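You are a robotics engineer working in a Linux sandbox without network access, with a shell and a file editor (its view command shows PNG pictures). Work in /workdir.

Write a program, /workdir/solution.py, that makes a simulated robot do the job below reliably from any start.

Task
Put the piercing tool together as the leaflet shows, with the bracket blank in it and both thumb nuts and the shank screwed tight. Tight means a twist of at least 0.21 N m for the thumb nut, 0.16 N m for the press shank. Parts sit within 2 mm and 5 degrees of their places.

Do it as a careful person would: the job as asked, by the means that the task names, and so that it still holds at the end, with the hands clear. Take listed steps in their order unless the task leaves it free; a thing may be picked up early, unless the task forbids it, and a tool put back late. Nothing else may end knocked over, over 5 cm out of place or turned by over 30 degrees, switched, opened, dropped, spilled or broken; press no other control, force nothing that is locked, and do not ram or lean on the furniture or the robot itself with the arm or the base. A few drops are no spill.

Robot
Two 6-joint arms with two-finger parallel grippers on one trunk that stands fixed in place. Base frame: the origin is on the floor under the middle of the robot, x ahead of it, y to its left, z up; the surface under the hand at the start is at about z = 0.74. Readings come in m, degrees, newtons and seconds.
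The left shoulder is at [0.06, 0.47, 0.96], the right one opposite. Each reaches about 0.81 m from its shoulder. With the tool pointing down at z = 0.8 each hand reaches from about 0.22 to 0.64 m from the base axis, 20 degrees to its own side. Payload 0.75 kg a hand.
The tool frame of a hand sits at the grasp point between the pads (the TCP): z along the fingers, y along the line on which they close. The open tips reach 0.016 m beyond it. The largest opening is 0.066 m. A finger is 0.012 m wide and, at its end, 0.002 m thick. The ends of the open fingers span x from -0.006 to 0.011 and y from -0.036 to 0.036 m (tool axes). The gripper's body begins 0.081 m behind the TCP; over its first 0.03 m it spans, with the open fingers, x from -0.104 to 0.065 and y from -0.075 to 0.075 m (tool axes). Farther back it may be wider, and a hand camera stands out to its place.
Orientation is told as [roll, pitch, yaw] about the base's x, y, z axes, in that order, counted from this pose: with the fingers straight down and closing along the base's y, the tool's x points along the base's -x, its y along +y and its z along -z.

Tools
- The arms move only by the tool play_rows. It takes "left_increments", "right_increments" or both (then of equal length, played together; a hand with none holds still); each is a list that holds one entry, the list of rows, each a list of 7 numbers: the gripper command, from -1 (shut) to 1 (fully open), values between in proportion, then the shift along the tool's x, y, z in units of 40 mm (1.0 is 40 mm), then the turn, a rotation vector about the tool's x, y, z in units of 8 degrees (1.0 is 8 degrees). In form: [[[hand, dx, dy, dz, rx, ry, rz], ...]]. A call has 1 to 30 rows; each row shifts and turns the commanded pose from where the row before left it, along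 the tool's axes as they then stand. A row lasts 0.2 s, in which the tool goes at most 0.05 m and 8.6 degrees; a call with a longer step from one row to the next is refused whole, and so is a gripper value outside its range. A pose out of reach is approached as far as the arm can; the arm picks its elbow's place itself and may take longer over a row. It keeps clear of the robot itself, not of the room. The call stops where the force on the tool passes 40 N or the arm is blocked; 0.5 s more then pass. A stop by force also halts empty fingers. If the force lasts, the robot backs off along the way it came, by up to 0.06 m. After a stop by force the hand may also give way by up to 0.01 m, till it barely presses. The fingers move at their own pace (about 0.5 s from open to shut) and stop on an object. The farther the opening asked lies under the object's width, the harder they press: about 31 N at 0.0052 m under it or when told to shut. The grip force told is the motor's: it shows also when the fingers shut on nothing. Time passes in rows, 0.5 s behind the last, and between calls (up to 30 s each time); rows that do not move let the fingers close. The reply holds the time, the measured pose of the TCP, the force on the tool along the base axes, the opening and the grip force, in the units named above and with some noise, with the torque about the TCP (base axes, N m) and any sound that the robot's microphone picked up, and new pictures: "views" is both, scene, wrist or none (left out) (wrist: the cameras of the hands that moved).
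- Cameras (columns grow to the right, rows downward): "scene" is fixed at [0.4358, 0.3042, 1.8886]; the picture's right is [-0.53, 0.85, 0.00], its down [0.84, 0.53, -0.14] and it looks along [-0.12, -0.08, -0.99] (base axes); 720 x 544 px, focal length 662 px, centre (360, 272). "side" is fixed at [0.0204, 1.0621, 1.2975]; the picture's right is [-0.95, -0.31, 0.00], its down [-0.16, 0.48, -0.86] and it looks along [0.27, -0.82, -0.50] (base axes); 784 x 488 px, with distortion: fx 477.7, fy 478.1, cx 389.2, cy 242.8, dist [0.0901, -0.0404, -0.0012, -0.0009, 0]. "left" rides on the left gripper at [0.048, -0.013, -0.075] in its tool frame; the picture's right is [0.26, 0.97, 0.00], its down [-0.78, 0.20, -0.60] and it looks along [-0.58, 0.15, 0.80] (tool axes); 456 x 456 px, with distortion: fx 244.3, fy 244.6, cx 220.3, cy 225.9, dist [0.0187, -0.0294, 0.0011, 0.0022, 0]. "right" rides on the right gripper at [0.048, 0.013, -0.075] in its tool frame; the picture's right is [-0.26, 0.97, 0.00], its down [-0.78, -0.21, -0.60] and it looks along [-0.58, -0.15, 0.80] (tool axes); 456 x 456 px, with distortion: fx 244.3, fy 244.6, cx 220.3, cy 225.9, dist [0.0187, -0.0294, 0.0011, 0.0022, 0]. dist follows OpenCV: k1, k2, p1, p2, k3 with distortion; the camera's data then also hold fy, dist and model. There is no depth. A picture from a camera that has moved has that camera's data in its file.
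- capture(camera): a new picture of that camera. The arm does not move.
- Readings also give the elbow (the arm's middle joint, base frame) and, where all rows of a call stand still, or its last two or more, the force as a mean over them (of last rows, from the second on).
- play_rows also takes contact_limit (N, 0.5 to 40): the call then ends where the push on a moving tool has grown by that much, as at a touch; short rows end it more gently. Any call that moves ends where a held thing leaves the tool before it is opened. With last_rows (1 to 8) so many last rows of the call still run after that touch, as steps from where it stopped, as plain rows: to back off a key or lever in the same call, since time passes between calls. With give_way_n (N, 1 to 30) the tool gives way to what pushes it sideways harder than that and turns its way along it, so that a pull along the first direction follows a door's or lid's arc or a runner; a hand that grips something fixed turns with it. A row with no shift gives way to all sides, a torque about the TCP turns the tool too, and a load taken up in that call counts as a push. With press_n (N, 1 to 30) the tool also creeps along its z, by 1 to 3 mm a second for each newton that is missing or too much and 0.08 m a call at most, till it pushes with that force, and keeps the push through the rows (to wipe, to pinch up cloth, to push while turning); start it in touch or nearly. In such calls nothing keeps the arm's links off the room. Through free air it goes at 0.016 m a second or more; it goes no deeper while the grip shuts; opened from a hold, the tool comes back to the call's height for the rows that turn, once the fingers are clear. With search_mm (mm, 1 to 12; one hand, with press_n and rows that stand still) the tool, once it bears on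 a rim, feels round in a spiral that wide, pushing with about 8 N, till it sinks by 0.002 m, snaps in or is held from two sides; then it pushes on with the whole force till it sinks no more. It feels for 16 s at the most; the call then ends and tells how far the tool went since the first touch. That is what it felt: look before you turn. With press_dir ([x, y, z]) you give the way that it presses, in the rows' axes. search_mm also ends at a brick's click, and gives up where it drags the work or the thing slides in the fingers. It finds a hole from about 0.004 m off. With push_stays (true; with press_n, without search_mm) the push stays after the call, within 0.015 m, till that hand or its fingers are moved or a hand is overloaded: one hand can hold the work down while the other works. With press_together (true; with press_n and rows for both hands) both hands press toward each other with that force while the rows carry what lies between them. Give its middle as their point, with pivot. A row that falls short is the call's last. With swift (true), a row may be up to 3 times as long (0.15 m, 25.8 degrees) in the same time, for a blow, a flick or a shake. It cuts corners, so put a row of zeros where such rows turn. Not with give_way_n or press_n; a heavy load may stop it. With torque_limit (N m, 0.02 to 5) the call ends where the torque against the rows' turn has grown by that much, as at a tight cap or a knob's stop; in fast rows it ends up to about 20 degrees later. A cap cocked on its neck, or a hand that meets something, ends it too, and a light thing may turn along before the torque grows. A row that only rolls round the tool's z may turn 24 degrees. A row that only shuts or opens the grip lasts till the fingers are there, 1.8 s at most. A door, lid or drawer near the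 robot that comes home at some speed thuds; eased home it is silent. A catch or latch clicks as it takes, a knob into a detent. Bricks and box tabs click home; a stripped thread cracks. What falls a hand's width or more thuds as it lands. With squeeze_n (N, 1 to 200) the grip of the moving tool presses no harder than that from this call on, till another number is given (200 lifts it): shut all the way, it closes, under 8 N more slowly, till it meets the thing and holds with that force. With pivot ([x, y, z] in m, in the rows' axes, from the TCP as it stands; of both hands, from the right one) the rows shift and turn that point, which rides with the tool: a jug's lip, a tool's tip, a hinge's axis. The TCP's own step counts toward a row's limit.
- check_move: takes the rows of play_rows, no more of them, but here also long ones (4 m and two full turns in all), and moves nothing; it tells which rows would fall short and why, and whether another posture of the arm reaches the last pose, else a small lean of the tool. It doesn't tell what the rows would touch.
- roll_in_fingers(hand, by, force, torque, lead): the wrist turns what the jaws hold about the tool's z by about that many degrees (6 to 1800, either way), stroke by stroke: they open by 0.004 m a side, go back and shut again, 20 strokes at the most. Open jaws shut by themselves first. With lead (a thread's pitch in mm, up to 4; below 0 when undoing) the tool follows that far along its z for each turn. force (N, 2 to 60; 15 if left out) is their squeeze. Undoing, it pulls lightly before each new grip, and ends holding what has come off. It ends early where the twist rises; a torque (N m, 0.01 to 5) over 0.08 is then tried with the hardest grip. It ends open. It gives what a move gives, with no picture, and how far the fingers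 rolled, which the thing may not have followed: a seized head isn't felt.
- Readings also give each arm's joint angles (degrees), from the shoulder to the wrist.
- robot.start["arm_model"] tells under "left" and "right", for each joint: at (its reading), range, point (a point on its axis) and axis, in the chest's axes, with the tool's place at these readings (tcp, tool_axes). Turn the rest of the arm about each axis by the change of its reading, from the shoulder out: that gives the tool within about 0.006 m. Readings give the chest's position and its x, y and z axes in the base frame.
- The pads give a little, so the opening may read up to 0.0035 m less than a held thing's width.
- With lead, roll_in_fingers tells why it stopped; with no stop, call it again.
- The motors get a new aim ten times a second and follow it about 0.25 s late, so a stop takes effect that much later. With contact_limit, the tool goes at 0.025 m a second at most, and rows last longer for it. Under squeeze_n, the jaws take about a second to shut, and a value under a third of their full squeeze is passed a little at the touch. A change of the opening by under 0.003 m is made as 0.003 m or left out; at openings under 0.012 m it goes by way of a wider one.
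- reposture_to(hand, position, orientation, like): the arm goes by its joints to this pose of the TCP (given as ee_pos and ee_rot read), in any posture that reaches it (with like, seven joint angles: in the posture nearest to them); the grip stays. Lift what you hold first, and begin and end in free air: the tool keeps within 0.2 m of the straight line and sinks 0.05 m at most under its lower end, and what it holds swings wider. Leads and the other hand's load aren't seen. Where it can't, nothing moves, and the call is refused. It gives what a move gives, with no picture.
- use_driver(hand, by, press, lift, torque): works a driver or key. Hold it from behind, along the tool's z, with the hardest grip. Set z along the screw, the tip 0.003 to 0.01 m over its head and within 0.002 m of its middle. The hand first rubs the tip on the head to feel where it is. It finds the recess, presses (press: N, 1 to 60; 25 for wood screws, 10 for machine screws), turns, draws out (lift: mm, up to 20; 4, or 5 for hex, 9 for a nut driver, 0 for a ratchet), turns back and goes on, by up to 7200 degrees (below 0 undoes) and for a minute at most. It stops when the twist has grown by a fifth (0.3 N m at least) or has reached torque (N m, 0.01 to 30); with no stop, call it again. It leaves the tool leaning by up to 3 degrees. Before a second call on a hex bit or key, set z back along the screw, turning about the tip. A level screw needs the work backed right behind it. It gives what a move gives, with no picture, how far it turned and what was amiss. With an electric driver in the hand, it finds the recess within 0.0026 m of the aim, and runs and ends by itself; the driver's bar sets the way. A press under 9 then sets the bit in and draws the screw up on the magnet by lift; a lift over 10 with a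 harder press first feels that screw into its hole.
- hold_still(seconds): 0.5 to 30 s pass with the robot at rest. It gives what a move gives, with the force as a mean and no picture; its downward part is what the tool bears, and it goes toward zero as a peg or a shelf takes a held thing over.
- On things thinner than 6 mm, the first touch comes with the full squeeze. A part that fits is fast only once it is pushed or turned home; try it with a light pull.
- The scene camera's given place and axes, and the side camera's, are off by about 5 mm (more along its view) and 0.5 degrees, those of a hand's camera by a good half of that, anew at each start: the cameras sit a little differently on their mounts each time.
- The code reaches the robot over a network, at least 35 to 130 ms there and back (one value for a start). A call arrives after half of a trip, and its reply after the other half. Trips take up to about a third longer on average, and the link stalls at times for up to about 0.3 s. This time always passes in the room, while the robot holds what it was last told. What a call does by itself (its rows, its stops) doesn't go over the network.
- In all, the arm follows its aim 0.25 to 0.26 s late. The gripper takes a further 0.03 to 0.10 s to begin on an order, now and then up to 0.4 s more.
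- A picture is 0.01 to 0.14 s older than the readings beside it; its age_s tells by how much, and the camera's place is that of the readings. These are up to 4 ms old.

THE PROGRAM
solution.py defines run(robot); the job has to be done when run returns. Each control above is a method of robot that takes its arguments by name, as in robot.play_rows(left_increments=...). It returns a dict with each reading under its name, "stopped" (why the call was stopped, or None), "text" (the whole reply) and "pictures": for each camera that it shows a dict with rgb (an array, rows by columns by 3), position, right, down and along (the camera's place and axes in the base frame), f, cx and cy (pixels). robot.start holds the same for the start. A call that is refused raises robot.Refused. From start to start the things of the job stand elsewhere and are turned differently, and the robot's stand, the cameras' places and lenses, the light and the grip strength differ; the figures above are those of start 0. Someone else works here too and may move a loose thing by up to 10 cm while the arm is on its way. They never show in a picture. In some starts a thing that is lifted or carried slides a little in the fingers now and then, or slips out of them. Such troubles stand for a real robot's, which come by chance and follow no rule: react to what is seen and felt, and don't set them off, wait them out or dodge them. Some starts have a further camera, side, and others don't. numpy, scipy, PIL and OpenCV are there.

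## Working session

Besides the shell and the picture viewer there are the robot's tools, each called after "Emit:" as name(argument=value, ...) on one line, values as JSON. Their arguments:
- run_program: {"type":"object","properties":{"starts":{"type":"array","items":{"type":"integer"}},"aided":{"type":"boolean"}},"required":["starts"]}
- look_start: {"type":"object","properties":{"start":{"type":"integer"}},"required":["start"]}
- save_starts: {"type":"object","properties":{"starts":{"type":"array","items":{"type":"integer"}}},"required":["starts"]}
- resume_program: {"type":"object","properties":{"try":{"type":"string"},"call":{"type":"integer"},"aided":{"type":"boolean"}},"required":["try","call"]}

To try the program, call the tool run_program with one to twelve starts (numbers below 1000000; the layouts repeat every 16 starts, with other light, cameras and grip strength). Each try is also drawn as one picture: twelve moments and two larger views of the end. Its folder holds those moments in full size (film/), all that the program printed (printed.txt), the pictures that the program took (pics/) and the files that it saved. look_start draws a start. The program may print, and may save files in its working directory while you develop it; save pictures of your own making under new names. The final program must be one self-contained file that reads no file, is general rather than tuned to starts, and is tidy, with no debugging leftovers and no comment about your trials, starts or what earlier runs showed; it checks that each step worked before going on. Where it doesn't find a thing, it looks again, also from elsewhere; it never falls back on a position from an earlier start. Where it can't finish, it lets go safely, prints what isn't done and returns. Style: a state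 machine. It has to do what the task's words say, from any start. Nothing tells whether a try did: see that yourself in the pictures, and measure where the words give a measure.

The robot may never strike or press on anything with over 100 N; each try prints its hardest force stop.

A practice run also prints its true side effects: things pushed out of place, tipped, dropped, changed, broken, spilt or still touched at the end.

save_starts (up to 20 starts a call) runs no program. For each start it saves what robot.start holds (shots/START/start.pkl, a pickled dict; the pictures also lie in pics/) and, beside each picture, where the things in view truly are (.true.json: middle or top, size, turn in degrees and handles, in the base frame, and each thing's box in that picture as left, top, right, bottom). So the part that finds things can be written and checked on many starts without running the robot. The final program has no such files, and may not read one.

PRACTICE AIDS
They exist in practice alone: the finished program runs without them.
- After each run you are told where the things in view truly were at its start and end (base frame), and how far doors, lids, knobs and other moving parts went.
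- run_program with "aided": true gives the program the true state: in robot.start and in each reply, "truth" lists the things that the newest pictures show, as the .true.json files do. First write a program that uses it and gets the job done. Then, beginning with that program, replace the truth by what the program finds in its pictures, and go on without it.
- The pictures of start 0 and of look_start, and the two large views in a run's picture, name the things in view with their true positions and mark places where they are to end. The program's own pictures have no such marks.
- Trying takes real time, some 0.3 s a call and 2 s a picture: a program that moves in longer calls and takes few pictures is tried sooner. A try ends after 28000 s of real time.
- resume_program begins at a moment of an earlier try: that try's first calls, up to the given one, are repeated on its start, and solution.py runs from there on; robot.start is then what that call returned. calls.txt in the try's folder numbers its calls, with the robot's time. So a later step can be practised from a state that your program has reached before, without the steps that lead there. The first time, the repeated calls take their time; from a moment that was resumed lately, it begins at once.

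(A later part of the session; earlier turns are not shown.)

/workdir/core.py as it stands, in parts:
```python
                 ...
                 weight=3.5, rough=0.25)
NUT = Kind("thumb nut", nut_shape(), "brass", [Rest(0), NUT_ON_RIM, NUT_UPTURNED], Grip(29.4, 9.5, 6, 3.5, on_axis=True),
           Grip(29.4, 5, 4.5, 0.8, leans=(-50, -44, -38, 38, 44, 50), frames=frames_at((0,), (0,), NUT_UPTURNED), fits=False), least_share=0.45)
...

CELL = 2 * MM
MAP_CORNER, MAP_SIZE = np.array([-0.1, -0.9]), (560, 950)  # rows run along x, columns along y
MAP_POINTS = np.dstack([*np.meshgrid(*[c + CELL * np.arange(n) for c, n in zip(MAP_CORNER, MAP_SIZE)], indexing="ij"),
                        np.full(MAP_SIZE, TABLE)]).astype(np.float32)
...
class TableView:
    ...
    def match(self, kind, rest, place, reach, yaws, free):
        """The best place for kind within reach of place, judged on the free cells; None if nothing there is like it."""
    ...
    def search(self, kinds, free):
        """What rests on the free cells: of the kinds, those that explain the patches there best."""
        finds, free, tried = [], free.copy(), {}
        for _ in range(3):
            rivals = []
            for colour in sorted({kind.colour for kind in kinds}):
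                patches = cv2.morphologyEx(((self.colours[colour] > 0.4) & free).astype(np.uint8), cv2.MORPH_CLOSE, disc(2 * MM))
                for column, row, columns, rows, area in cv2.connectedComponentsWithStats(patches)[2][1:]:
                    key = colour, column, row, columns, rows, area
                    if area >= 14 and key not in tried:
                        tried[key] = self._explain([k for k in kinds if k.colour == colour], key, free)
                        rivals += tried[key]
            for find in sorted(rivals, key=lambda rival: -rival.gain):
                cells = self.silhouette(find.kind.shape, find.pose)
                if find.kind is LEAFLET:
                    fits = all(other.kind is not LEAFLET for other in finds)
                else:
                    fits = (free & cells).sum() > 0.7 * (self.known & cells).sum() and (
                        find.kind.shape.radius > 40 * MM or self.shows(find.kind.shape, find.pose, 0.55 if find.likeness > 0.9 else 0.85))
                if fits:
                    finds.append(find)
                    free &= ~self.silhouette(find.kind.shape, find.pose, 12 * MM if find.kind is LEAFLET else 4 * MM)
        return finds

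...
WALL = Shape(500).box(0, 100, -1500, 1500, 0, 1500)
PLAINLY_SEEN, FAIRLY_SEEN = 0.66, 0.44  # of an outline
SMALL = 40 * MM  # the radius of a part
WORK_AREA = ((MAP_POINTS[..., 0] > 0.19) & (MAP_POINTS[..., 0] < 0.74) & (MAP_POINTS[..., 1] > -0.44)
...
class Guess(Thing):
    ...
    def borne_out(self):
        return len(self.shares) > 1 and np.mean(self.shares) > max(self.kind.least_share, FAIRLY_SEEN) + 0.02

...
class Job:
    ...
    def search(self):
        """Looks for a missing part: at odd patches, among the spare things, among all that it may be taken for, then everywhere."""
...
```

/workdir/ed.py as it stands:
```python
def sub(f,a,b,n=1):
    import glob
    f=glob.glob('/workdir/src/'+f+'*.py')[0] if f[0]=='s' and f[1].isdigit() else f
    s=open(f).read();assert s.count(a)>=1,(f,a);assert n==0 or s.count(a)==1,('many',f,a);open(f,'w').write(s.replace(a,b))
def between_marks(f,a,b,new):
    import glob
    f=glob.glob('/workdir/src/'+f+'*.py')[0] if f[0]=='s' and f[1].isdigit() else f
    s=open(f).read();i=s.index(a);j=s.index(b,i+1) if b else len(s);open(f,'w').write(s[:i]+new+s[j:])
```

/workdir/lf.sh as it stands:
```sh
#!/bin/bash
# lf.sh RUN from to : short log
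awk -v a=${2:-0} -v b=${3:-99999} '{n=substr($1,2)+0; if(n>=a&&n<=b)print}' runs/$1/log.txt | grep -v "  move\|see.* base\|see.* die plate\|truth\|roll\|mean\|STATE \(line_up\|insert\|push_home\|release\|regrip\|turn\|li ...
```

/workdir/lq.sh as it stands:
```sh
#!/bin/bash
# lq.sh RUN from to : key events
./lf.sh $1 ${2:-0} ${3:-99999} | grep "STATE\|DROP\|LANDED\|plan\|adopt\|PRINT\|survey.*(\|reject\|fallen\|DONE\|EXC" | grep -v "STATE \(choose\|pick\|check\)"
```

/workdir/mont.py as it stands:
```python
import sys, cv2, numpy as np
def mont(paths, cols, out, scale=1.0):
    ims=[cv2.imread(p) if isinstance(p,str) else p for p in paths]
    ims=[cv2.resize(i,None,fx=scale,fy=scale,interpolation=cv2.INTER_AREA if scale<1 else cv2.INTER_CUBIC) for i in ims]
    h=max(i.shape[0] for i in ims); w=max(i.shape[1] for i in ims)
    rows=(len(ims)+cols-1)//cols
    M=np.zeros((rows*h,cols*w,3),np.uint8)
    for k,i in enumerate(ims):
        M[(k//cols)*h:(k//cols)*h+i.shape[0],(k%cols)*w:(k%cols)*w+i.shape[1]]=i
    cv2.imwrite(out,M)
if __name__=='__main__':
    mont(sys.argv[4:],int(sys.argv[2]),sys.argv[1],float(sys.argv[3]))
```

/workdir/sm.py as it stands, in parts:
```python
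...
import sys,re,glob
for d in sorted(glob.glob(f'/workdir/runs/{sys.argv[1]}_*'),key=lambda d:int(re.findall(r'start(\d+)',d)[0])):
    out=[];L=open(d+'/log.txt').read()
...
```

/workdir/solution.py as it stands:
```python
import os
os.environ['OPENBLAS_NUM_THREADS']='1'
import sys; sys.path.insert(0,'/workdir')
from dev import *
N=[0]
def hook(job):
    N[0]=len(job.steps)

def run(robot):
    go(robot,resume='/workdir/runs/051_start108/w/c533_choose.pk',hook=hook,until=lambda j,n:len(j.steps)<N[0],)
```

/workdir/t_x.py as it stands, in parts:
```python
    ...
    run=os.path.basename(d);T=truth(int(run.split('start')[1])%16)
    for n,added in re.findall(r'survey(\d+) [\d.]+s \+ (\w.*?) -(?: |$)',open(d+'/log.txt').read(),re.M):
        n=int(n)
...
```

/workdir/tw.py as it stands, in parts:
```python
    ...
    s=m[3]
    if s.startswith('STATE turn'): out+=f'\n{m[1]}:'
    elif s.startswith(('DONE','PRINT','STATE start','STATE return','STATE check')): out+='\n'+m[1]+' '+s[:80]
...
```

```bash
cd /workdir; python - <<'EOF'
from ed import *
sub('s62','max(self.kind.least_share, FAIRLY_SEEN) + 0.02','max(self.kind.least_share, FAIRLY_SEEN)')
sub('s60','PLAINLY_SEEN, FAIRLY_SEEN = 0.66, 0.44  # of an outline\nSMALL = 40 * MM  # the radius of a part','PLAINLY_SEEN, FAIRLY_SEEN = 0.66, 0.44  # of an outline')
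sub('s50','CELL = 2 * MM\n','CELL = 2 * MM\nSMALL = 40 * MM  # a part\'s radius\n')
sub('s50','find.kind.shape.radius > 40 * MM','find.kind.shape.radius > SMALL')
EOF
cat > fin.py <<'EOF'
"""fin.py RUN: last twists and check views of the screwed parts"""
import sys,re,glob,cv2,numpy as np
from mont import mont
I=[]
for d in sorted(glob.glob(f'/workdir/runs/{sys.argv[1]}_*'),key=lambda d:int(re.findall(r'start(\d+)',d)[0])):
    L=open(d+'/log.txt').read().split('\n');out=[];peaks=[];peak=0
    for l in L:
        if 'STATE turn' in l: peaks.append(0)
        m=re.search(r'mean (-?[\d.]+)',l)
        if m and peaks: peaks[-1]=max(peaks[-1],float(m[1]))
        m=re.match(r'\[(\d+) .*DONE (thumb nut|press shank)',l)
        if m:
            out.append(peaks[-2:]);peaks=[]
            if m[2]=='thumb nut':
                a=cv2.imread(f'{d}/w/o{m[1]}.jpg')[100:460,270:630].copy();cv2.putText(a,d.split('start')[1],(5,30),0,1,(0,0,255),2);I.append(a)
    print(d.split('_')[-1],out)
mont(I,6,'v/a.png',.6)
EOF
python fin.py 051
```

```text
start96 [[0.31, 0.3], [0.29, 0.29], [0.29, 0.24]]
start97 [[0.26, 0.39], [0.28, 0.26], [0.29, 0.32]]
start98 [[0.31, 0.28], [0.33, 0.31], [0.3, 0.3]]
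start99 [[0.37, 0.34], [0.29, 0.31], [0.36, 0.35]]
start100 [[0.28, 0.44], [0.22, 0.29], [0.24, 0.32]]
start101 [[0.28, 0.37], [0.33, 0.33], [0.36, 0.29]]
start102 [[0.34, 0.35], [0.35, 0.35], [0.28, 0.33]]
start103 [[0.31, 0.34], [0.31, 0.3], [0.31, 0.32]]
start106 [[0.4, 0.27], [0.26, 0.37], [0.27, 0.34]]
start108 []
```

View /workdir/v/a.png

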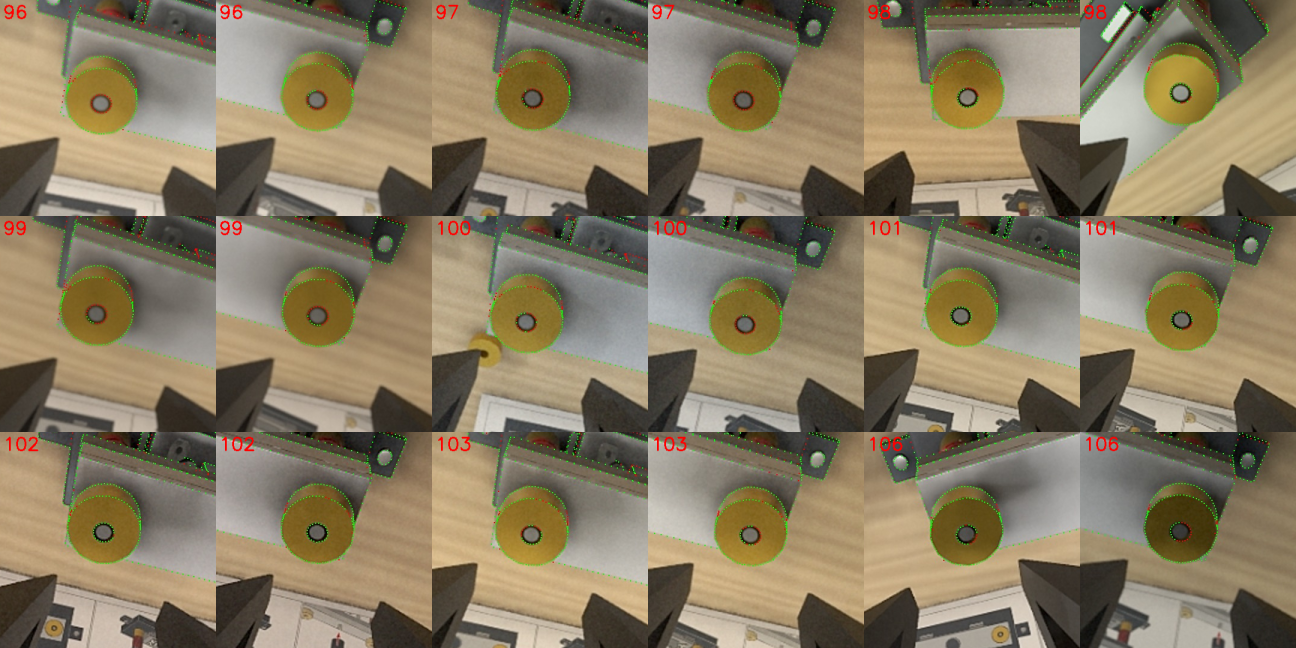

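```bash
cd /workdir; ./lq.sh 051_start98 40 990 | cut -c1-125 | head -70
```

```text
[88] STATE take_back die plate
[103] STATE lose_placed die plate
[107] fallen107 die plate 112 7.3s [28.1 12.3 78.1]t45 [ 6.6 3.8 52.2]t15 [ 3.5 -3.7 18.9]t0
[107] STATE find_fallen die plate
[115] adopt [ 8.5 1.3 37.2]t1 odds 1.15 [66.9 86.6 83.3]
[119] plan die plate~1 z37(531,-0,90) left OTHER lean 0 cost 32.2 stop None
[133] STATE let_be die plate
[138] fallen138 die plate 112 7.3s [26.8 12.3 78.1]t45 [ 7.4 3.9 52.2]t15 [ 8. -0.7 36.5]t0
[138] STATE find_fallen die plate
[146] adopt [ 8.5 1.4 37. ]t1 odds 1.15 [68.3 86. 83.3]
[150] plan die plate~1 z37(531,-0,90) left OTHER lean 0 cost 33.6 stop None
[165] STATE let_be die plate
[170] fallen170 die plate 112 7.2s [28.3 12.3 78.1]t45 [ 6.7 3.8 52.2]t15 [ 3.7 -3.8 18.9]t0
[170] STATE find_fallen die plate
[178] adopt [ 9. 1.1 38.9]t3 odds 1.0 [73.2 87. 82. ]
[182] plan die plate~3 z39(531,-1,90) left OTHER lean 0 cost 34.8 stop None
[201] PRINT Trouble: the die plate cannot be brought to its seat as it is held
[201] STATE recover die plate
[204] STATE set_down die plate
[218] plan die plate(413,196,-180) left OTHER lean 0 cost 19.9 stop None
[261] DONE die plate tries 7 misses 0 strokes 0 [ 0.7 -0.5 0. ] tilt 0.1
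[265] plan die bush(610,-97) right lean 26 cost 12.5 stop None
[265] plan die bush(347,83) right lean 20 cost 7.7 stop None
[357] PRINT Trouble: the die bush has turned in the fingers
[357] STATE recover die bush on the right
[362] STATE set_down die bush on the right
[376] plan die bush(610,-97) right lean 32 cost 13.1 stop None
[376] plan die bush(436,-46) right lean 20 cost 7.5 stop None
[580] PRINT Trouble: the die bush on the right does not go in
[580] STATE recover die bush on the right
[585] STATE set_down die bush on the right
[599] plan die bush(610,-97) right lean 32 cost 13.0 stop None
[599] plan die bush(436,-23) right lean 20 cost 7.8 stop None
[650] PRINT Trouble: the die bush has turned in the fingers
[650] STATE recover die bush on the right
[655] STATE set_down die bush on the right
[668] plan die bush(610,-97) right lean 32 cost 13.0 stop None
[668] plan die bush(437,-22) right lean 20 cost 8.0 stop None
[723] DONE die bush on the right tries 7 misses 1 strokes 0 [-0. 0. 0.] tilt 0.3
[727] plan die bush(610,-97) right lean 32 cost 13.5 stop (0, array([435., -24., 0.]))
[732] survey732 0.2s + die bush(592,-177) - 
[736] fallen736 die bush 112 1.2s [183. 61.6 5.9]t0 [183. 61.6 5.9]t0 [183.1 61.8 7.7]t15
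[736] STATE find_fallen die bush on the left
[743] adopt [182.4 61.7 6.1]t0 odds 1.15 [87.9 89.6 90.8]
[747] plan die bush~0 z7(593,-176) right lean -10 cost 11.4 stop (0, array([435., -46., 0.]))
[760] STATE set_down die bush on the left
[773] plan die bush(436,-45) left lean 20 cost 6.5 stop None
[927] PRINT Trouble: the left arm fell short
[927] STATE recover die bush on the left
[931] STATE set_down die bush on the left
[943] plan die bush(439,-6) left lean 15 cost 6.4 stop None
[983] DONE die bush on the left tries 5 misses 0 strokes 0 [ 0. -0. 0.] tilt 0.4
[987] plan blank(513,358,-88) left lean -26 cost 5.0 stop None
```

```bash
cd /workdir; awk '{n=substr($1,2)+0; if(n>=1150&&n<=1168)print}' runs/051_start97/log.txt | grep -v "see.* base\|see.* die plate\|see.*plate\|see.*nut" | cut -c1-150;  awk '{n=substr($1,2)+0; if(n>=1164&&n<=1176)print}' runs/051_start99/log.txt | grep -v "see.* base\|see.* die plate\|see.*plate\|see.*nut" | cut -c1-150
```

```text
[1150 1682s]    see1150 press shank True 0.65 n492 d0.3 [ 0.  -0.1  0.2  0.   0.3  0. ]
[1150 1682s] STATE start_thread press shank cpu 87
[1151 1684s]    move l 3.0 off [-0.1 -0.5  3.1 -0.3 -0.2  0. ] F [-1.4  1.3  4.9] b [-0.  -0.2 -0.   0.  -0.2 -0.1] 
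[1152 1686s]    move l 6.1 off [ 0.1 -0.5  6.  -0.2 -0.   0. ] F [-1.9  1.4 10.3] b [-0.  -0.3 -0.3  0.   0.1 -0.1] 
[1153 1688s]    roll 120 -> 120 tw 0.08 o 26.2 [ 0.5 -0.2 10.5] 
[1154 1688s]    move l 2.0 off [-0.2 -0.1 -1.7  0.1  0.1 -0.3] F [ 0.1 -2.8 -5.2] b [-0.1  0.2  0.   0.1 -0.2  0. ] 
[1155 1689s]    move l 3.2 off [-0.3 -0.1 -3.1  0.2  0.2 -0.3] F [ 1.1 -2.6 -9.2] b [-0.   0.4 -0.   0.  -0.2  0.1] 
[1156 1690s]    move l 4.7 off [-0.6  0.2 -4.5 -0.   0.1 -0.3] F [  0.1  -1.7 -17.3] b [-0.   0.3  0.3  0.  -0.5  0.1] 
[1157 1691s]    move l 6.0 off [-0.7  0.2 -6.   0.   0.2 -0.3] F [  1.6  -2.1 -20.3] b [-0.   0.4  0.4  0.  -0.5  0.1] 
[1158 1692s]    move l 0.0 off [ 0.3 -0.1 -0.2 -0.  -0.1 -0. ] F [ 2.  -0.6 -3.1] b [-0.   0.1 -0.   0.1 -0.2 -0.1] 
[1158 1692s] STATE turn press shank cpu 87
[1159 1692s]    roll 20 -> 140 tw 0.05 o 26.2 [ 0.3 -0.  10.6] 
[1160 1693s]    roll 20 -> 160 tw 0.06 o 26.2 [ 0.3 -0.2 10.6] 
[1161 1694s]    roll 20 -> 180 tw 0.06 o 26.2 [ 0.1 -0.3 10.5] 
[1162 1695s]    roll 20 -> 200 tw 0.08 o 26.2 [ 0.  -0.3 10.5] 
[1163 1696s]    roll 10 -> 210 tw 0.03 o 26.2 [ 0.2 -0.5 10.4] 
[1164 1697s]    grip l 35.0 -> 35.0 0.0 
[1164 1697s] STATE regrip press shank cpu 87
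[1165 1698s]    move l 0.0 off [-0.7  1.  -0.   0.3  0.3  0. ] F [-0.1  0.4  0.1] b [-0.   0.1 -0.   0.1 -0.1 -0.1] 
[1166 1702s]    roll -320 -> -110 tw 0.01 o 35.0 [ 0.2 -2.4 10.8] 
[1167 1703s] PRINT Trouble: the fingers miss the press shank
[1167 1703s] STATE recover press shank cpu 88
[1164 1727s]    move l 4.7 off [-0.3 -0.1 -4.8  0.2  0.3 -0.2] F [  1.6  -1.5 -14.3] b [ 0.1  0.4  0.6 -0.  -0.2  0.2] 
[1165 1728s]    move l 6.3 off [-0.2  0.1 -4.5  0.2  0.2 -0.3] F [ -0.6   0.7 -15.6] b [ 0.1  0.3  0.7  0.  -0.3  0.2] 
[1166 1728s]    move l 0.0 off [ 0.2  0.1  0.1 -0.   0.   0.1] F [-1.6  2.2 -7.3] b [ 0.1  0.   0.6  0.  -0.2  0.1] 
[1166 1728s] STATE turn press shank cpu 86
[1167 1729s]    roll 20 -> 140 tw 0.04 o 26.1 [-0.   0.1  5.3] 
[1168 1730s]    roll 20 -> 160 tw 0.07 o 26.1 [-0.1  0.   5.2] 
[1169 1731s]    roll 20 -> 180 tw 0.03 o 26.1 [ 0.1 -0.1  5.1] 
[1170 1732s]    roll 20 -> 200 tw 0.08 o 26.1 [ 0.  -0.1  5. ] 
[1171 1732s]    roll 10 -> 210 tw 0.06 o 26.1 [-0.1  0.1  5.2] 
[1172 1733s]    grip l 35.0 -> 35.1 0.1 
[1172 1733s] STATE regrip press shank cpu 86
[1173 1734s]    move l 0.0 off [ 0.5 -0.4  1.7 -0.1 -0.1  0. ] F [-2.6  2.8 -1.3] b [ 0.1  0.   0.4  0.  -0.1  0.1] 
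[1174 1738s]    roll -320 -> -110 tw -0.03 o 35.1 [-3.8 -0.   8.6] 
[1175 1739s] PRINT Trouble: the fingers miss the press shank
[1175 1739s] STATE recover press shank cpu 86
```

```bash
cd /workdir; awk '{n=substr($1,2)+0; if(n>=28&&n<=103)print}' runs/051_start98/log.txt | sed 's/ b \[.*//; s/ [0-9]*s\]/]/; s/   */ /g' | cut -c1-130 | grep -v "survey" | tail -85
```

```text
[31] move l 618.4 off [-0.5 -1.1 -0.4 -0.1 0. -0.5] F [-3.9 2.2 0.2]
[32] see32 base False 0.00 n33 d0.1 [-0. -0.1 0.2 -0. -0. -0. ]
[32] see32 die plate True 0.83 n1498 d1.2 [-0. -0. -1.3 -0.3 -0.2 0. ]
[33] grip l 66.0 -> 66.0 0.1 
[34] move l 25.8 off [-0.5 1.8 -0. 0.1 -0.1 0.1] F [ 1.1 -0.6 2.2]
[34] STATE take die plate cpu 11
[35] move l 9.1 off [-1.5 1.5 -0.8 0.7 0.6 0.1] F [-3.5 1.9 1.2]
[36] move l 9.4 off [ 0.7 0.1 -0.1 0.1 0.3 0.4] F [-4.9 2. 1.5]
[37] see37 die plate True 0.75 n2096 d1.1 [ 0.3 -0.1 0.4 -0.1 0.2 0.1]
[38] grip l 0.0 -> 62.4 27.9 
[38] STATE lift die plate cpu 11
[39] move l 16.1 off [-0.7 0.8 -2. 0.1 0.5 -0.3] F [ 3.6 -1.4 -9.3]
[40] see40 die plate True 0.76 n1921 d0.2 [ 0.1 0. -0.2 -0.1 0.1 0.2]
[40] STATE bring die plate cpu 11
[42] move l 266.8 off [-4.4 1. -5.3 0.3 0.9 0.1] F [ 0.4 2. -4.5]
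[42] STATE line_up die plate cpu 12
[43] see43 base True 0.93 n1451 d1.4 [-0.8 -0.8 0.1 0.1 0.2 0. ]
[43] see43 die plate True 0.82 n1957 d0.5 [-0. -0.1 0.1 0.1 0.1 0.2]
[44] move l 3.6 off [-0.4 0.1 -1.8 -0.1 0.2 0.1] F [-3. 4.3 -5.1]
[45] move l 2.0 off [ 1.6 -2.4 2.7 -0.7 -0.3 0.3] F [-3.6 4.4 -6.1]
[46] move l 3.7 off [ 0.8 -1.3 2.2 -0.6 -0.3 0.3] F [ 0.5 -1.6 -5.6]
[47] move l 2.8 off [-1. 0.9 -1.7 0.2 0.3 0.1] F [ 2. -3.4 -7.1]
[48] move l 2.2 off [-0.8 0.8 -1.6 0.2 0.3 0.1] F [ 5.2 -6. -8.7]
[49] see49 base True 0.94 n1357 d0.6 [ 0. -0.1 0.3 -0. -0. 0.1]
[49] see49 die plate True 0.80 n1917 d0.1 [-0.1 -0. 0. 0. -0.1 0. ]
[50] move l 2.0 off [-1. 0.1 -1.4 0.1 0.4 -0.1] F [ 3.2 -4.4 -9. ]
[51] move l 1.7 off [ 0.2 0.3 -0.3 0.1 -0.1 0.1] F [ 2.8 -5. -9.7]
[51] STATE insert die plate cpu 12
[52] move l 2.9 off [-0.2 0.7 -3.6 -0. 0. -0.2] F [ 6.7 -9. -7.1]
[53] move l 0.5 off [-0.3 0.4 -0.1 0.2 0.1 -0.2] F [-2. 2.3 -6.5]
[54] move l 1.6 off [ 1.6 -2.5 4.4 -0.6 -0.4 0.1] F [-5. 5.9 -5.5]
[55] move l 6.5 off [ 1.1 -2.2 4.6 -0.7 -0.4 0. ] F [-2.2 2.6 -1.7]
[56] move l 6.7 off [ 1.4 -2.5 6.1 -0.8 -0.4 0. ] F [-3.3 1.7 -0.8]
[57] move l 8.2 off [ 1.5 -2.8 7.3 -0.5 -0.6 -0.1] F [-2.6 1. 5.2]
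[58] move l 9.4 off [ 1.6 -3.8 8.8 -0.9 -0.6 -0.1] F [-2.7 0.6 0.9]
[59] move l 11.1 off [ 1.5 -4.1 9.9 -0.6 -1.1 0. ] F [-1.6 -2. 4.2]
[60] move l 12.1 off [ 1.9 -4.2 11.3 -0.8 -1.2 0.2] F [-5.1 2.4 3.5]
[61] move l 13.7 off [ 2. -4.5 12.7 -0.6 -1.2 0.1] F [-8. 6. 5.5]
[62] move l 15.1 off [ 2.1 -4.5 14. -0.7 -1.4 0.1] F [-5.7 2.4 7.3]
[63] move l 16.3 off [ 2. -5.3 15.4 -0.8 -1.5 0. ] F [-7.6 6.5 9.8]
[64] move l 17.8 off [ 2. -6.1 16.5 -1.3 -1.5 0.2] F [-4.9 1.3 6.2]
[65] move l 19.1 off [ 1.9 -7.4 16.6 -1.4 -1.6 0.1] F [-8.1 7.9 8.3]
[66] see66 die plate True 0.76 n1929 d8.9 [-0.6 0.3 -1.2 -0.2 -1.5 -0.9]
[66] STATE push_home die plate cpu 12
[67] move l 8.8 off [ 0.6 -2.4 5. -0.8 -0.4 0. ] F [ 2.4 -4.8 -6.3]
[68] move l 9.1 off [ 1.2 -4. 8.2 -0.9 -0.8 -0.1] F [-4.2 3.5 1.2]
[69] move l 10.5 off [ 1.3 -4.8 9.5 -0.8 -1.1 0. ] F [-5.9 4.5 1.4]
[70] move l 12.0 off [ 1.5 -5.8 11.1 -1.1 -1.1 -0. ] F [-3.2 1.4 3.8]
[71] move l 14.1 off [ 1.6 -6. 12.4 -1. -1.3 -0. ] F [-3. -1.5 5.7]
[72] move l 15.3 off [ 1.2 -6.9 12.9 -1.5 -1.4 0.1] F [-4.6 3.4 5. ]
[73] move l 16.0 off [ 1.4 -7.8 14.1 -1.8 -1.4 0. ] F [-1.5 0.4 4.5]
[74] move l 17.5 off [ 1.5 -8.9 15.5 -1.7 -1.4 -0. ] F [-7. 5.7 5.4]
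[75] move l 19.3 off [ 1.4 -9.6 16.6 -2.1 -1.5 0. ] F [-5.2 2.2 6.7]
[76] move l 20.6 off [ 1.5 -9.7 18.2 -2. -1.5 0. ] F [-4.6 0.7 7.1]
[77] move l 22.0 off [ 1.7 -10. 19.5 -1.9 -1.4 0. ] F [-10.7 8.3 9. ]
[78] move l 23.4 off [ 1.8 -10.1 20.9 -1.9 -1.7 0. ] F [-4.3 -0.1 9.4]
[78] STATE release die plate cpu 12
[79] grip l 66.0 -> 65.9 0.0 
[81] move l 14.7 off [ 0.9 -0. 0.5 0.2 0. 0.1] F [-0.5 -1.8 -1.6]
[81] STATE check die plate cpu 12
[82] move l 51.6 off [ 3.4 -0.8 7.3 -0.6 -0.9 -0.3] F [-3.9 4.2 1.1]
[84] see84 base True 0.77 n2416 d1.0 [-0. -0.8 -0. -0.2 0.1 -0.2]
[84] see84 die plate False 0.42 n1965 d2.2 JUMP [ 0.9 -1.4 3. -1.4 -0.8 1.3]
[85] move l 41.8 off [ 0.4 2.7 -0.5 0.4 0.3 0.4] F [ 1.2 -0.2 2.4]
[86] see86 base True 0.87 n1722 d1.7 [-1.5 -0.7 -0.5 -0. 0.5 -0.1]
[86] see86 die plate True 0.55 n1111 d2.1 JUMP [ 1. -3.8 3.8 2.6 -2.1 -0.4]
[87] move l 61.0 off [-1.2 -0. -1.5 -0.2 0.3 0.1] F [ 4.1 -3.9 -1.3]
[88] see88 base True 0.88 n2114 d1.0 [-0.7 0.1 0.4 0.1 0.1 0.1]
[88] see88 die plate True 0.75 n2031 d1.8 JUMP [-0.9 -6.4 -0.7 -5.6 4. 0.5]
[88] STATE take_back die plate cpu 13
[89] grip l 66.0 -> 66.0 0.1 
[90] move l 40.8 off [-0.5 -1.2 -0. -0.1 -0.1 -0.7] F [-0.5 2.2 0.7]
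[92] see92 base True 0.90 n1430 d0.7 [-0. -0.3 -0.5 0. 0. -0. ]
[93] move l 14.3 off [ 0.7 -2.7 2.9 -0.3 -0.3 -0.4] F [-3.8 4.9 1.5]
[94] move l 4.0 off [ 1. -1.5 1.6 -0.5 -0.4 -0. ] F [-0.7 1.7 2.6]
[95] move l 2.6 off [ 1. -1.5 1.8 -0.3 -0.3 -0. ] F [ 4.2 -6.9 1.8]
[96] move l 2.2 off [ 0.3 -0.5 1.3 -0. -0.5 0.2] F [ 0.7 -0.5 1.4]
[97] move l 4.8 off [ 1.1 -1.1 4.4 0.1 -0.3 -0.1] F [ 1.9 -5.4 5.3]
[98] move l 9.6 off [ 2.5 -2.4 9.2 -0.5 -1. -0.4] F [-0.9 0.4 7.7]
[99] move l 12.9 off [ 2.8 -2.9 12.3 -0.5 -1.1 -0.3] F [-6.2 5.5 10.3]
[100] grip l 54.6 -> 55.0 1.0 
[101] grip l 66.0 -> 65.4 0.0 
[103] move l 14.8 off [ 0.7 1. -3.9 0.3 0.1 0.4] F [-0.1 0.1 -1.8]
[103] STATE lose_placed die plate cpu 14
[103] STATE choose die plate cpu 14
```

```bash
cd /workdir && ls && wc -l src/*.py && cat build.py && cat mk.py && cat src/s70_moves.py
```

```text
__pycache__
base.pkl
blank.pkl
block.pkl
build.py
cal.py
cal_base.py
cal_blank.py
cal_finger.py
cal_more.py
cal_parts.py
cal_stack.py
core.py
crop.py
dev.py
die.pkl
e.txt
e1.py
e2.py
ed.py
ex1.pk
ex2.pk
exp_survey.py
fin.py
fr_an.py
hk.py
kfit.py
kin.py
lf.sh
lg.py
lq.sh
m.py
mk.py
mont.py
nut.pkl
pics
plot.py
pp.pkl
punch.pkl
rs.py
runs
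shank.pkl
shots
show.py
sm.py
solution.py
src
src_bak_039
src_bak_050
st.sh
start0
store
t_all.py
t_c.py
t_col.py
t_d.py
t_ekf.py
t_err.py
t_ex.py
t_f.py
t_find.py
t_grip.py
t_jump.py
t_map.py
t_plan.py
t_why.py
t_x.py
t_y.py
tp.pkl
tw.py
v
xlib.py
   113 src/s10_geometry.py
   115 src/s20_shape.py
   105 src/s25_parts.py
   149 src/s27_kinds.py
    82 src/s30_picture.py
   102 src/s35_fit.py
    82 src/s40_kinematics.py
    17 src/s42_body.py
    93 src/s44_belief.py
   146 src/s45_arm.py
    90 src/s47_hand.py
   215 src/s50_table.py
    83 src/s55_clear.py
   286 src/s60_bench.py
    96 src/s62_fallen.py
   249 src/s65_plan.py
   199 src/s70_moves.py
   681 src/s80_job.py
  2903 total
import glob,sys
def build(out,pat='/workdir/src/s*.py',extra=''):
    s=''.join(open(f).read() for f in sorted(glob.glob(pat)))
    open(out,'w').write(s.rstrip()+'\n'+extra)
if __name__=='__main__': build('/workdir/core.py')
import sys,build
build.build('/workdir/core.py')
open('/workdir/solution.py','w').write("import os\nos.environ['OPENBLAS_NUM_THREADS']='1'\nimport sys; sys.path.insert(0,'/workdir')\nfrom dev import *\n"+(sys.argv[2]+'\n' if len(sys.argv)>2 else '')+"def run(robot):\n    go(robot,"+(sys.argv[1] if len(sys.argv)>1 else '')+")\n")
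# ------------------------------------------------------------------ moving a hand

class Trouble(Exception):
    """Something did not go as it should."""


class Route:
    """Finds a way for a hand and what it holds through free air: straight up, across and straight down."""
    ROOMY = 22 * MM

    def __init__(self, bench, hand):
        self.hand, self.obstacles = hand, bench.obstacles()
        self.points = hand_points(hand.side, hand.opening)[0]
        if hand.held:
            self.points = np.vstack([self.points, carry(hand.held.local, part_points(hand.held.kind.shape))])

    def gaps(self, tools):
        """How far the hand stays from the known things, and from the height of things that may have been moved."""
        points = carry_all(tools, self.points)
        gaps = np.minimum(self.obstacles.gaps(points), points[..., 2] - TABLE - 20 * MM).min(1)
        return np.minimum(gaps, room_by_trunk(self.hand.side, tools) + 8 * MM)

    def _column(self, T, extra):
        """The joints from T straight up till there is room, and extra beyond that, as far as the arm reaches."""
        tools = np.array([raised(T, height) for height in np.arange(0, 0.3, 0.01)])
        joints = joints_for(self.hand.side, tools)
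        within_reach = np.append(np.isfinite(strain(joints[1:])), False).argmin()
        roomy = np.append(self.gaps(tools) >= self.ROOMY, True).argmax()
        return joints[:min(within_reach, roomy + int(extra / 0.01)) + 1]

    def rise(self):
        """Takes the hand straight up till there is room; returns whether it got there."""
        hand, column = self.hand, self._column(self.hand.pose, 0)
        if len(column) > 1:
            hand.follow([q - hand.joint_errors(q) for q in column[1:]], 10 * MM)
        return miss(hand, tool_at(hand.side, column[-1]))[2] < 14 * MM

    def _across(self, first, last, pull):
        """From first to last by way of postures that are drawn in towards the shoulder by that share."""
        drawn_in = [q + pull * np.array([0, -5 * DEG - q[1], 100 * DEG - q[2], -q[3], 80 * DEG - q[4], 0]) for q in (first, last)]
        corners = [first, *drawn_in, last]
        return np.vstack([first] + [np.linspace(a, b, int(np.abs(b - a).max() / (2 * DEG)) + 2)[1:] for a, b in zip(corners, corners[1:])])

    def to(self, T):
        """The readings along the best way to the tool pose T."""
        hand, best = self.hand, (np.inf, None)
        utmost = np.clip(joints_for(hand.side, T), LOWEST_JOINTS - 2 * DEG, HIGHEST_JOINTS + 2 * DEG)
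        if length(between(tool_at(hand.side, utmost), T)[:3]) > 3 * MM:
            raise Trouble("the " + hand.side + " hand cannot reach there")
        for extra in (0, 0.04, 0.1):
            up, down = self._column(hand.pose, extra), self._column(T, extra)[::-1]
            up[0] = hand.true_joints
            for pull in (0, 0.2, 0.5, 1):
                across = self._across(up[-1], down[0], pull)
                tools = np.array([tool_at(hand.side, q) for q in across])
                gaps, way = self.gaps(tools), np.linalg.norm(np.diff(tools[:, :3, 3], axis=0), axis=1)
                cost = 0.01 * (len(up) + len(down)) + (way + 0.002) @ (1 + 60 * np.clip(1 - gaps[1:] / self.ROOMY, 0, 1) ** 2)
                if cost < best[0] and gaps.min() >= min(11 * MM, gaps[0], gaps[-1]) - 3 * MM:
                    best = cost, np.vstack([up, across, down])
        if best[1] is None:
            raise Trouble("no free way for the " + hand.side + " hand")
        return np.array([q - hand.joint_errors(q) for q in best[1][1:-1]] + [hand.reading_at(T)])


def travel(bench, hand, T):
    stopped = hand.follow(Route(bench, hand).to(T))
    if stopped:
        raise Trouble(stopped)


def glide(hand, T, pace=15 * MM):
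    stopped = hand.follow(hand.line_to(T, hand.business_end), pace)
    if stopped:
        raise Trouble(stopped)


def miss(hand, T):
    """How far the hand's business end is from where it would be with the tool at T."""
    return carry(T, hand.business_end) - carry(hand.pose, hand.business_end)


def settle(hand, T, tolerance, slack=1.5 * MM, tries=5):
    """Goes to T again until the hand is within the tolerance sideways and within the slack of its height."""
    for _ in range(tries):
        off = miss(hand, T)
        if length(off[:2]) < tolerance and abs(off[2]) < slack and length(between(hand.pose, T)[3:]) < 1.5 * DEG:
            return True
        glide(hand, T)
    return False


def lower(hand, T, stride, push):
    """Goes down to T in strides, unless something holds the hand up with about that push; returns the way left."""
    bias, lag = hand.bias, push * hand.softness()
    due = left = -miss(hand, T)[2]
    while left > 0.9 * MM and left - due < lag:
        due = max(due - stride, min(due - 1.5 * MM, 0), left - lag - stride / 2)
        glide(hand, raised(T, due), stride / 2.5)
        hand.bias, left = bias, -miss(hand, T)[2]
    return left


def comes_up(hand, pull):
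    """Whether the hand rises with what it holds under about that pull."""
    bias, start = hand.bias, hand.pose
    for height in np.arange(2 * MM, pull * hand.softness() + 3.6 * MM, 1.5 * MM):
        glide(hand, raised(start, height))
        hand.bias = bias
        if hand.pose[2, 3] - start[2, 3] > 2.5 * MM:
            return True
    hand.relax()
    return False


def drag_nearer(bench, hand, limit):
    """Draws the held part along the table, by the freest way, to where its load on the shoulder is within the limit."""
    route, inward, rivals = Route(bench, hand), (SHOULDER[hand.side] - hand.pose[:3, 3]) * [1, 1, 0], []
    for turn in np.arange(-60, 61, 15) * DEG:
        way = rot_z(turn) @ inward / length(inward)
        tools = np.array([shifted(hand.pose, distance * way) for distance in np.arange(0, 0.15, 0.005)])
        count = np.append(shoulder_load(joints_for(hand.side, tools[:-1]), hand.payload) < limit, True).argmax() + 1
        gap = route.obstacles.gaps(carry_all(tools[count // 3:count], route.points)).min()
        rivals.append((min(gap, 12 * MM) - count * 0.2 * MM, tools[count - 1]))
    hand.payload = 0.5 * hand.held.kind.weight
    glide(hand, max(rivals, key=lambda rival: rival[0])[1], 6 * MM)
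    hand.hold(hand.held)


def way_into_the_open(bench, hand, thing):
    """The shift along the table that gives the thing most room, and that it and the hand on it are free to make."""
    obstacles, rivals = bench.obstacles(but=thing), []
    part, fingers = carry(thing.pose, part_points(thing.kind.shape)), carry(hand.pose, hand_points(hand.side, hand.opening)[0])
    for turn in np.arange(0, 360, 20) * DEG:
        way = rot_z(turn) @ [35 * MM, 0, 0]
        tool, shifts = shifted(hand.pose, way)[None], np.linspace(0.2, 1, 5)[:, None, None] * way
        gaps = obstacles.gaps(part + shifts)
        tightest = np.minimum(np.minimum(gaps.min(1), obstacles.gaps(fingers + shifts).min(1)), 3 * MM)
        on_table = bench.top[tuple(np.round((thing.middle + 1.7 * way)[:2] / CELL - MAP_CORNER / CELL).astype(int))]
        room = gaps[-1].mean() + gaps[-1].min() + 2 * tightest.sum() + min(room_by_trunk(hand.side, tool)[0], FAR_ENOUGH)
        room += obstacles.gaps((thing.middle + way + 0.1 * UP)[None], 0.12)[0]
        rivals.append((room + on_table - 2 * MM * min(posture_costs(hand.side, tool, LOOK_RISE)[0], 5), way))
    return max(rivals, key=lambda rival: rival[0])[1]


def room_to_turn(bench, hand, tool_at_angle, thing):
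    """The angles between which the open hand may turn to and fro round the thing without touching anything."""
    tools = np.array([tool_at_angle(angle) for angle in np.arange(-34, 35) * 10 * DEG])
    q = joints_for(hand.side, tools)
    q = q - hand.joint_errors(q[34])
    free = free_to_turn(hand.side, tools, q, bench.obstacles(but=thing), thing.kind.grip.to_take,
                        min(32 * DEG, q[34, 2] - 3 * DEG), max(LIFTING_LIMIT, shoulder_load(q[34], 0) + 0.1))
    return -10 * DEG * np.append(free[33::-1], False).argmin(), 10 * DEG * np.append(free[35:], False).argmin()


def likeliest_hole(misses):
    """Where to aim next, as a shift from the believed seat, when the part has met the rim at those shifts."""
    grid = np.arange(-3, 3.01, 0.25) * MM
    shifts = np.stack(np.meshgrid(grid, grid, [0]), -1).reshape(-1, 3)
    chance = (1 + (shifts ** 2).sum(1) / (1.2 * MM) ** 2) ** -2
    for missed in misses:
        chance *= 1 - 0.7 * np.exp(-((shifts - missed)[:, :2] ** 2).sum(1) / (0.8 * MM) ** 2)
    return shifts[chance.argmax()]


def park(bench, hand, outward=90 * DEG):
    """Folds the arm and swings it so far out to its own side."""
    R = rot_z(outward if hand.side == "left" else -outward)
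    T = pose(R @ TOOL_DOWN, SHOULDER[hand.side] + R @ [0.25, 0, 0.08])
    away = length(miss(hand, T)) > 40 * MM
    if away:
        travel(bench, hand, T)
    if away or not hand.aim_known:
        hand.reset_aim()


def viewpoint(bench, hand, point, distance, shunned, slant):
    """A tool pose, unlike the shunned ones, from which the camera sees the point past the fingers at about that slant."""
    mount = hand.camera.local
    sight = mount[:3, :3] @ [0, -0.37, 0.93]
    tools, costs = [], []
    for yaw in np.arange(0, 360, 15) * DEG:
        for pitch in np.array([-45, -30, -15, 0, 15, 30]) * DEG:
            R = rot_z(yaw) @ rot_y(pitch) @ TOOL_DOWN
            for stretch in (1, 1.25, 1.5):
                tools.append(pose(R, point - R @ (mount[:3, 3] + stretch * distance * sight)))
                costs.append(3 * (stretch - 1) + 2 * (1 + 3 * slant) * (np.arccos(-(R @ sight)[2]) - slant) ** 2)
    tools = np.array(tools)
    costs = costs + posture_costs(hand.side, tools, 10 * MM)
    eyes = tools[:, :3] @ mount[:, 3]
    costs += 5 * np.sum([thing.kind.shape.hides(carry(inverse(thing.pose), eyes), carry(inverse(thing.pose), point), 2 * MM)
                         for thing in bench.things], 0)
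    for other in shunned:
        costs += 4 * np.exp(2 * (np.einsum("nij,ij->n", tools[:, :3, :3], other[:3, :3]) - 3))
    possible = np.nonzero(np.isfinite(costs))[0]
    if len(possible):
        possible = possible[Route(bench, hand).gaps(tools[possible]) > 20 * MM]
    return tools[possible[costs[possible].argmin()]] if len(possible) else None
```

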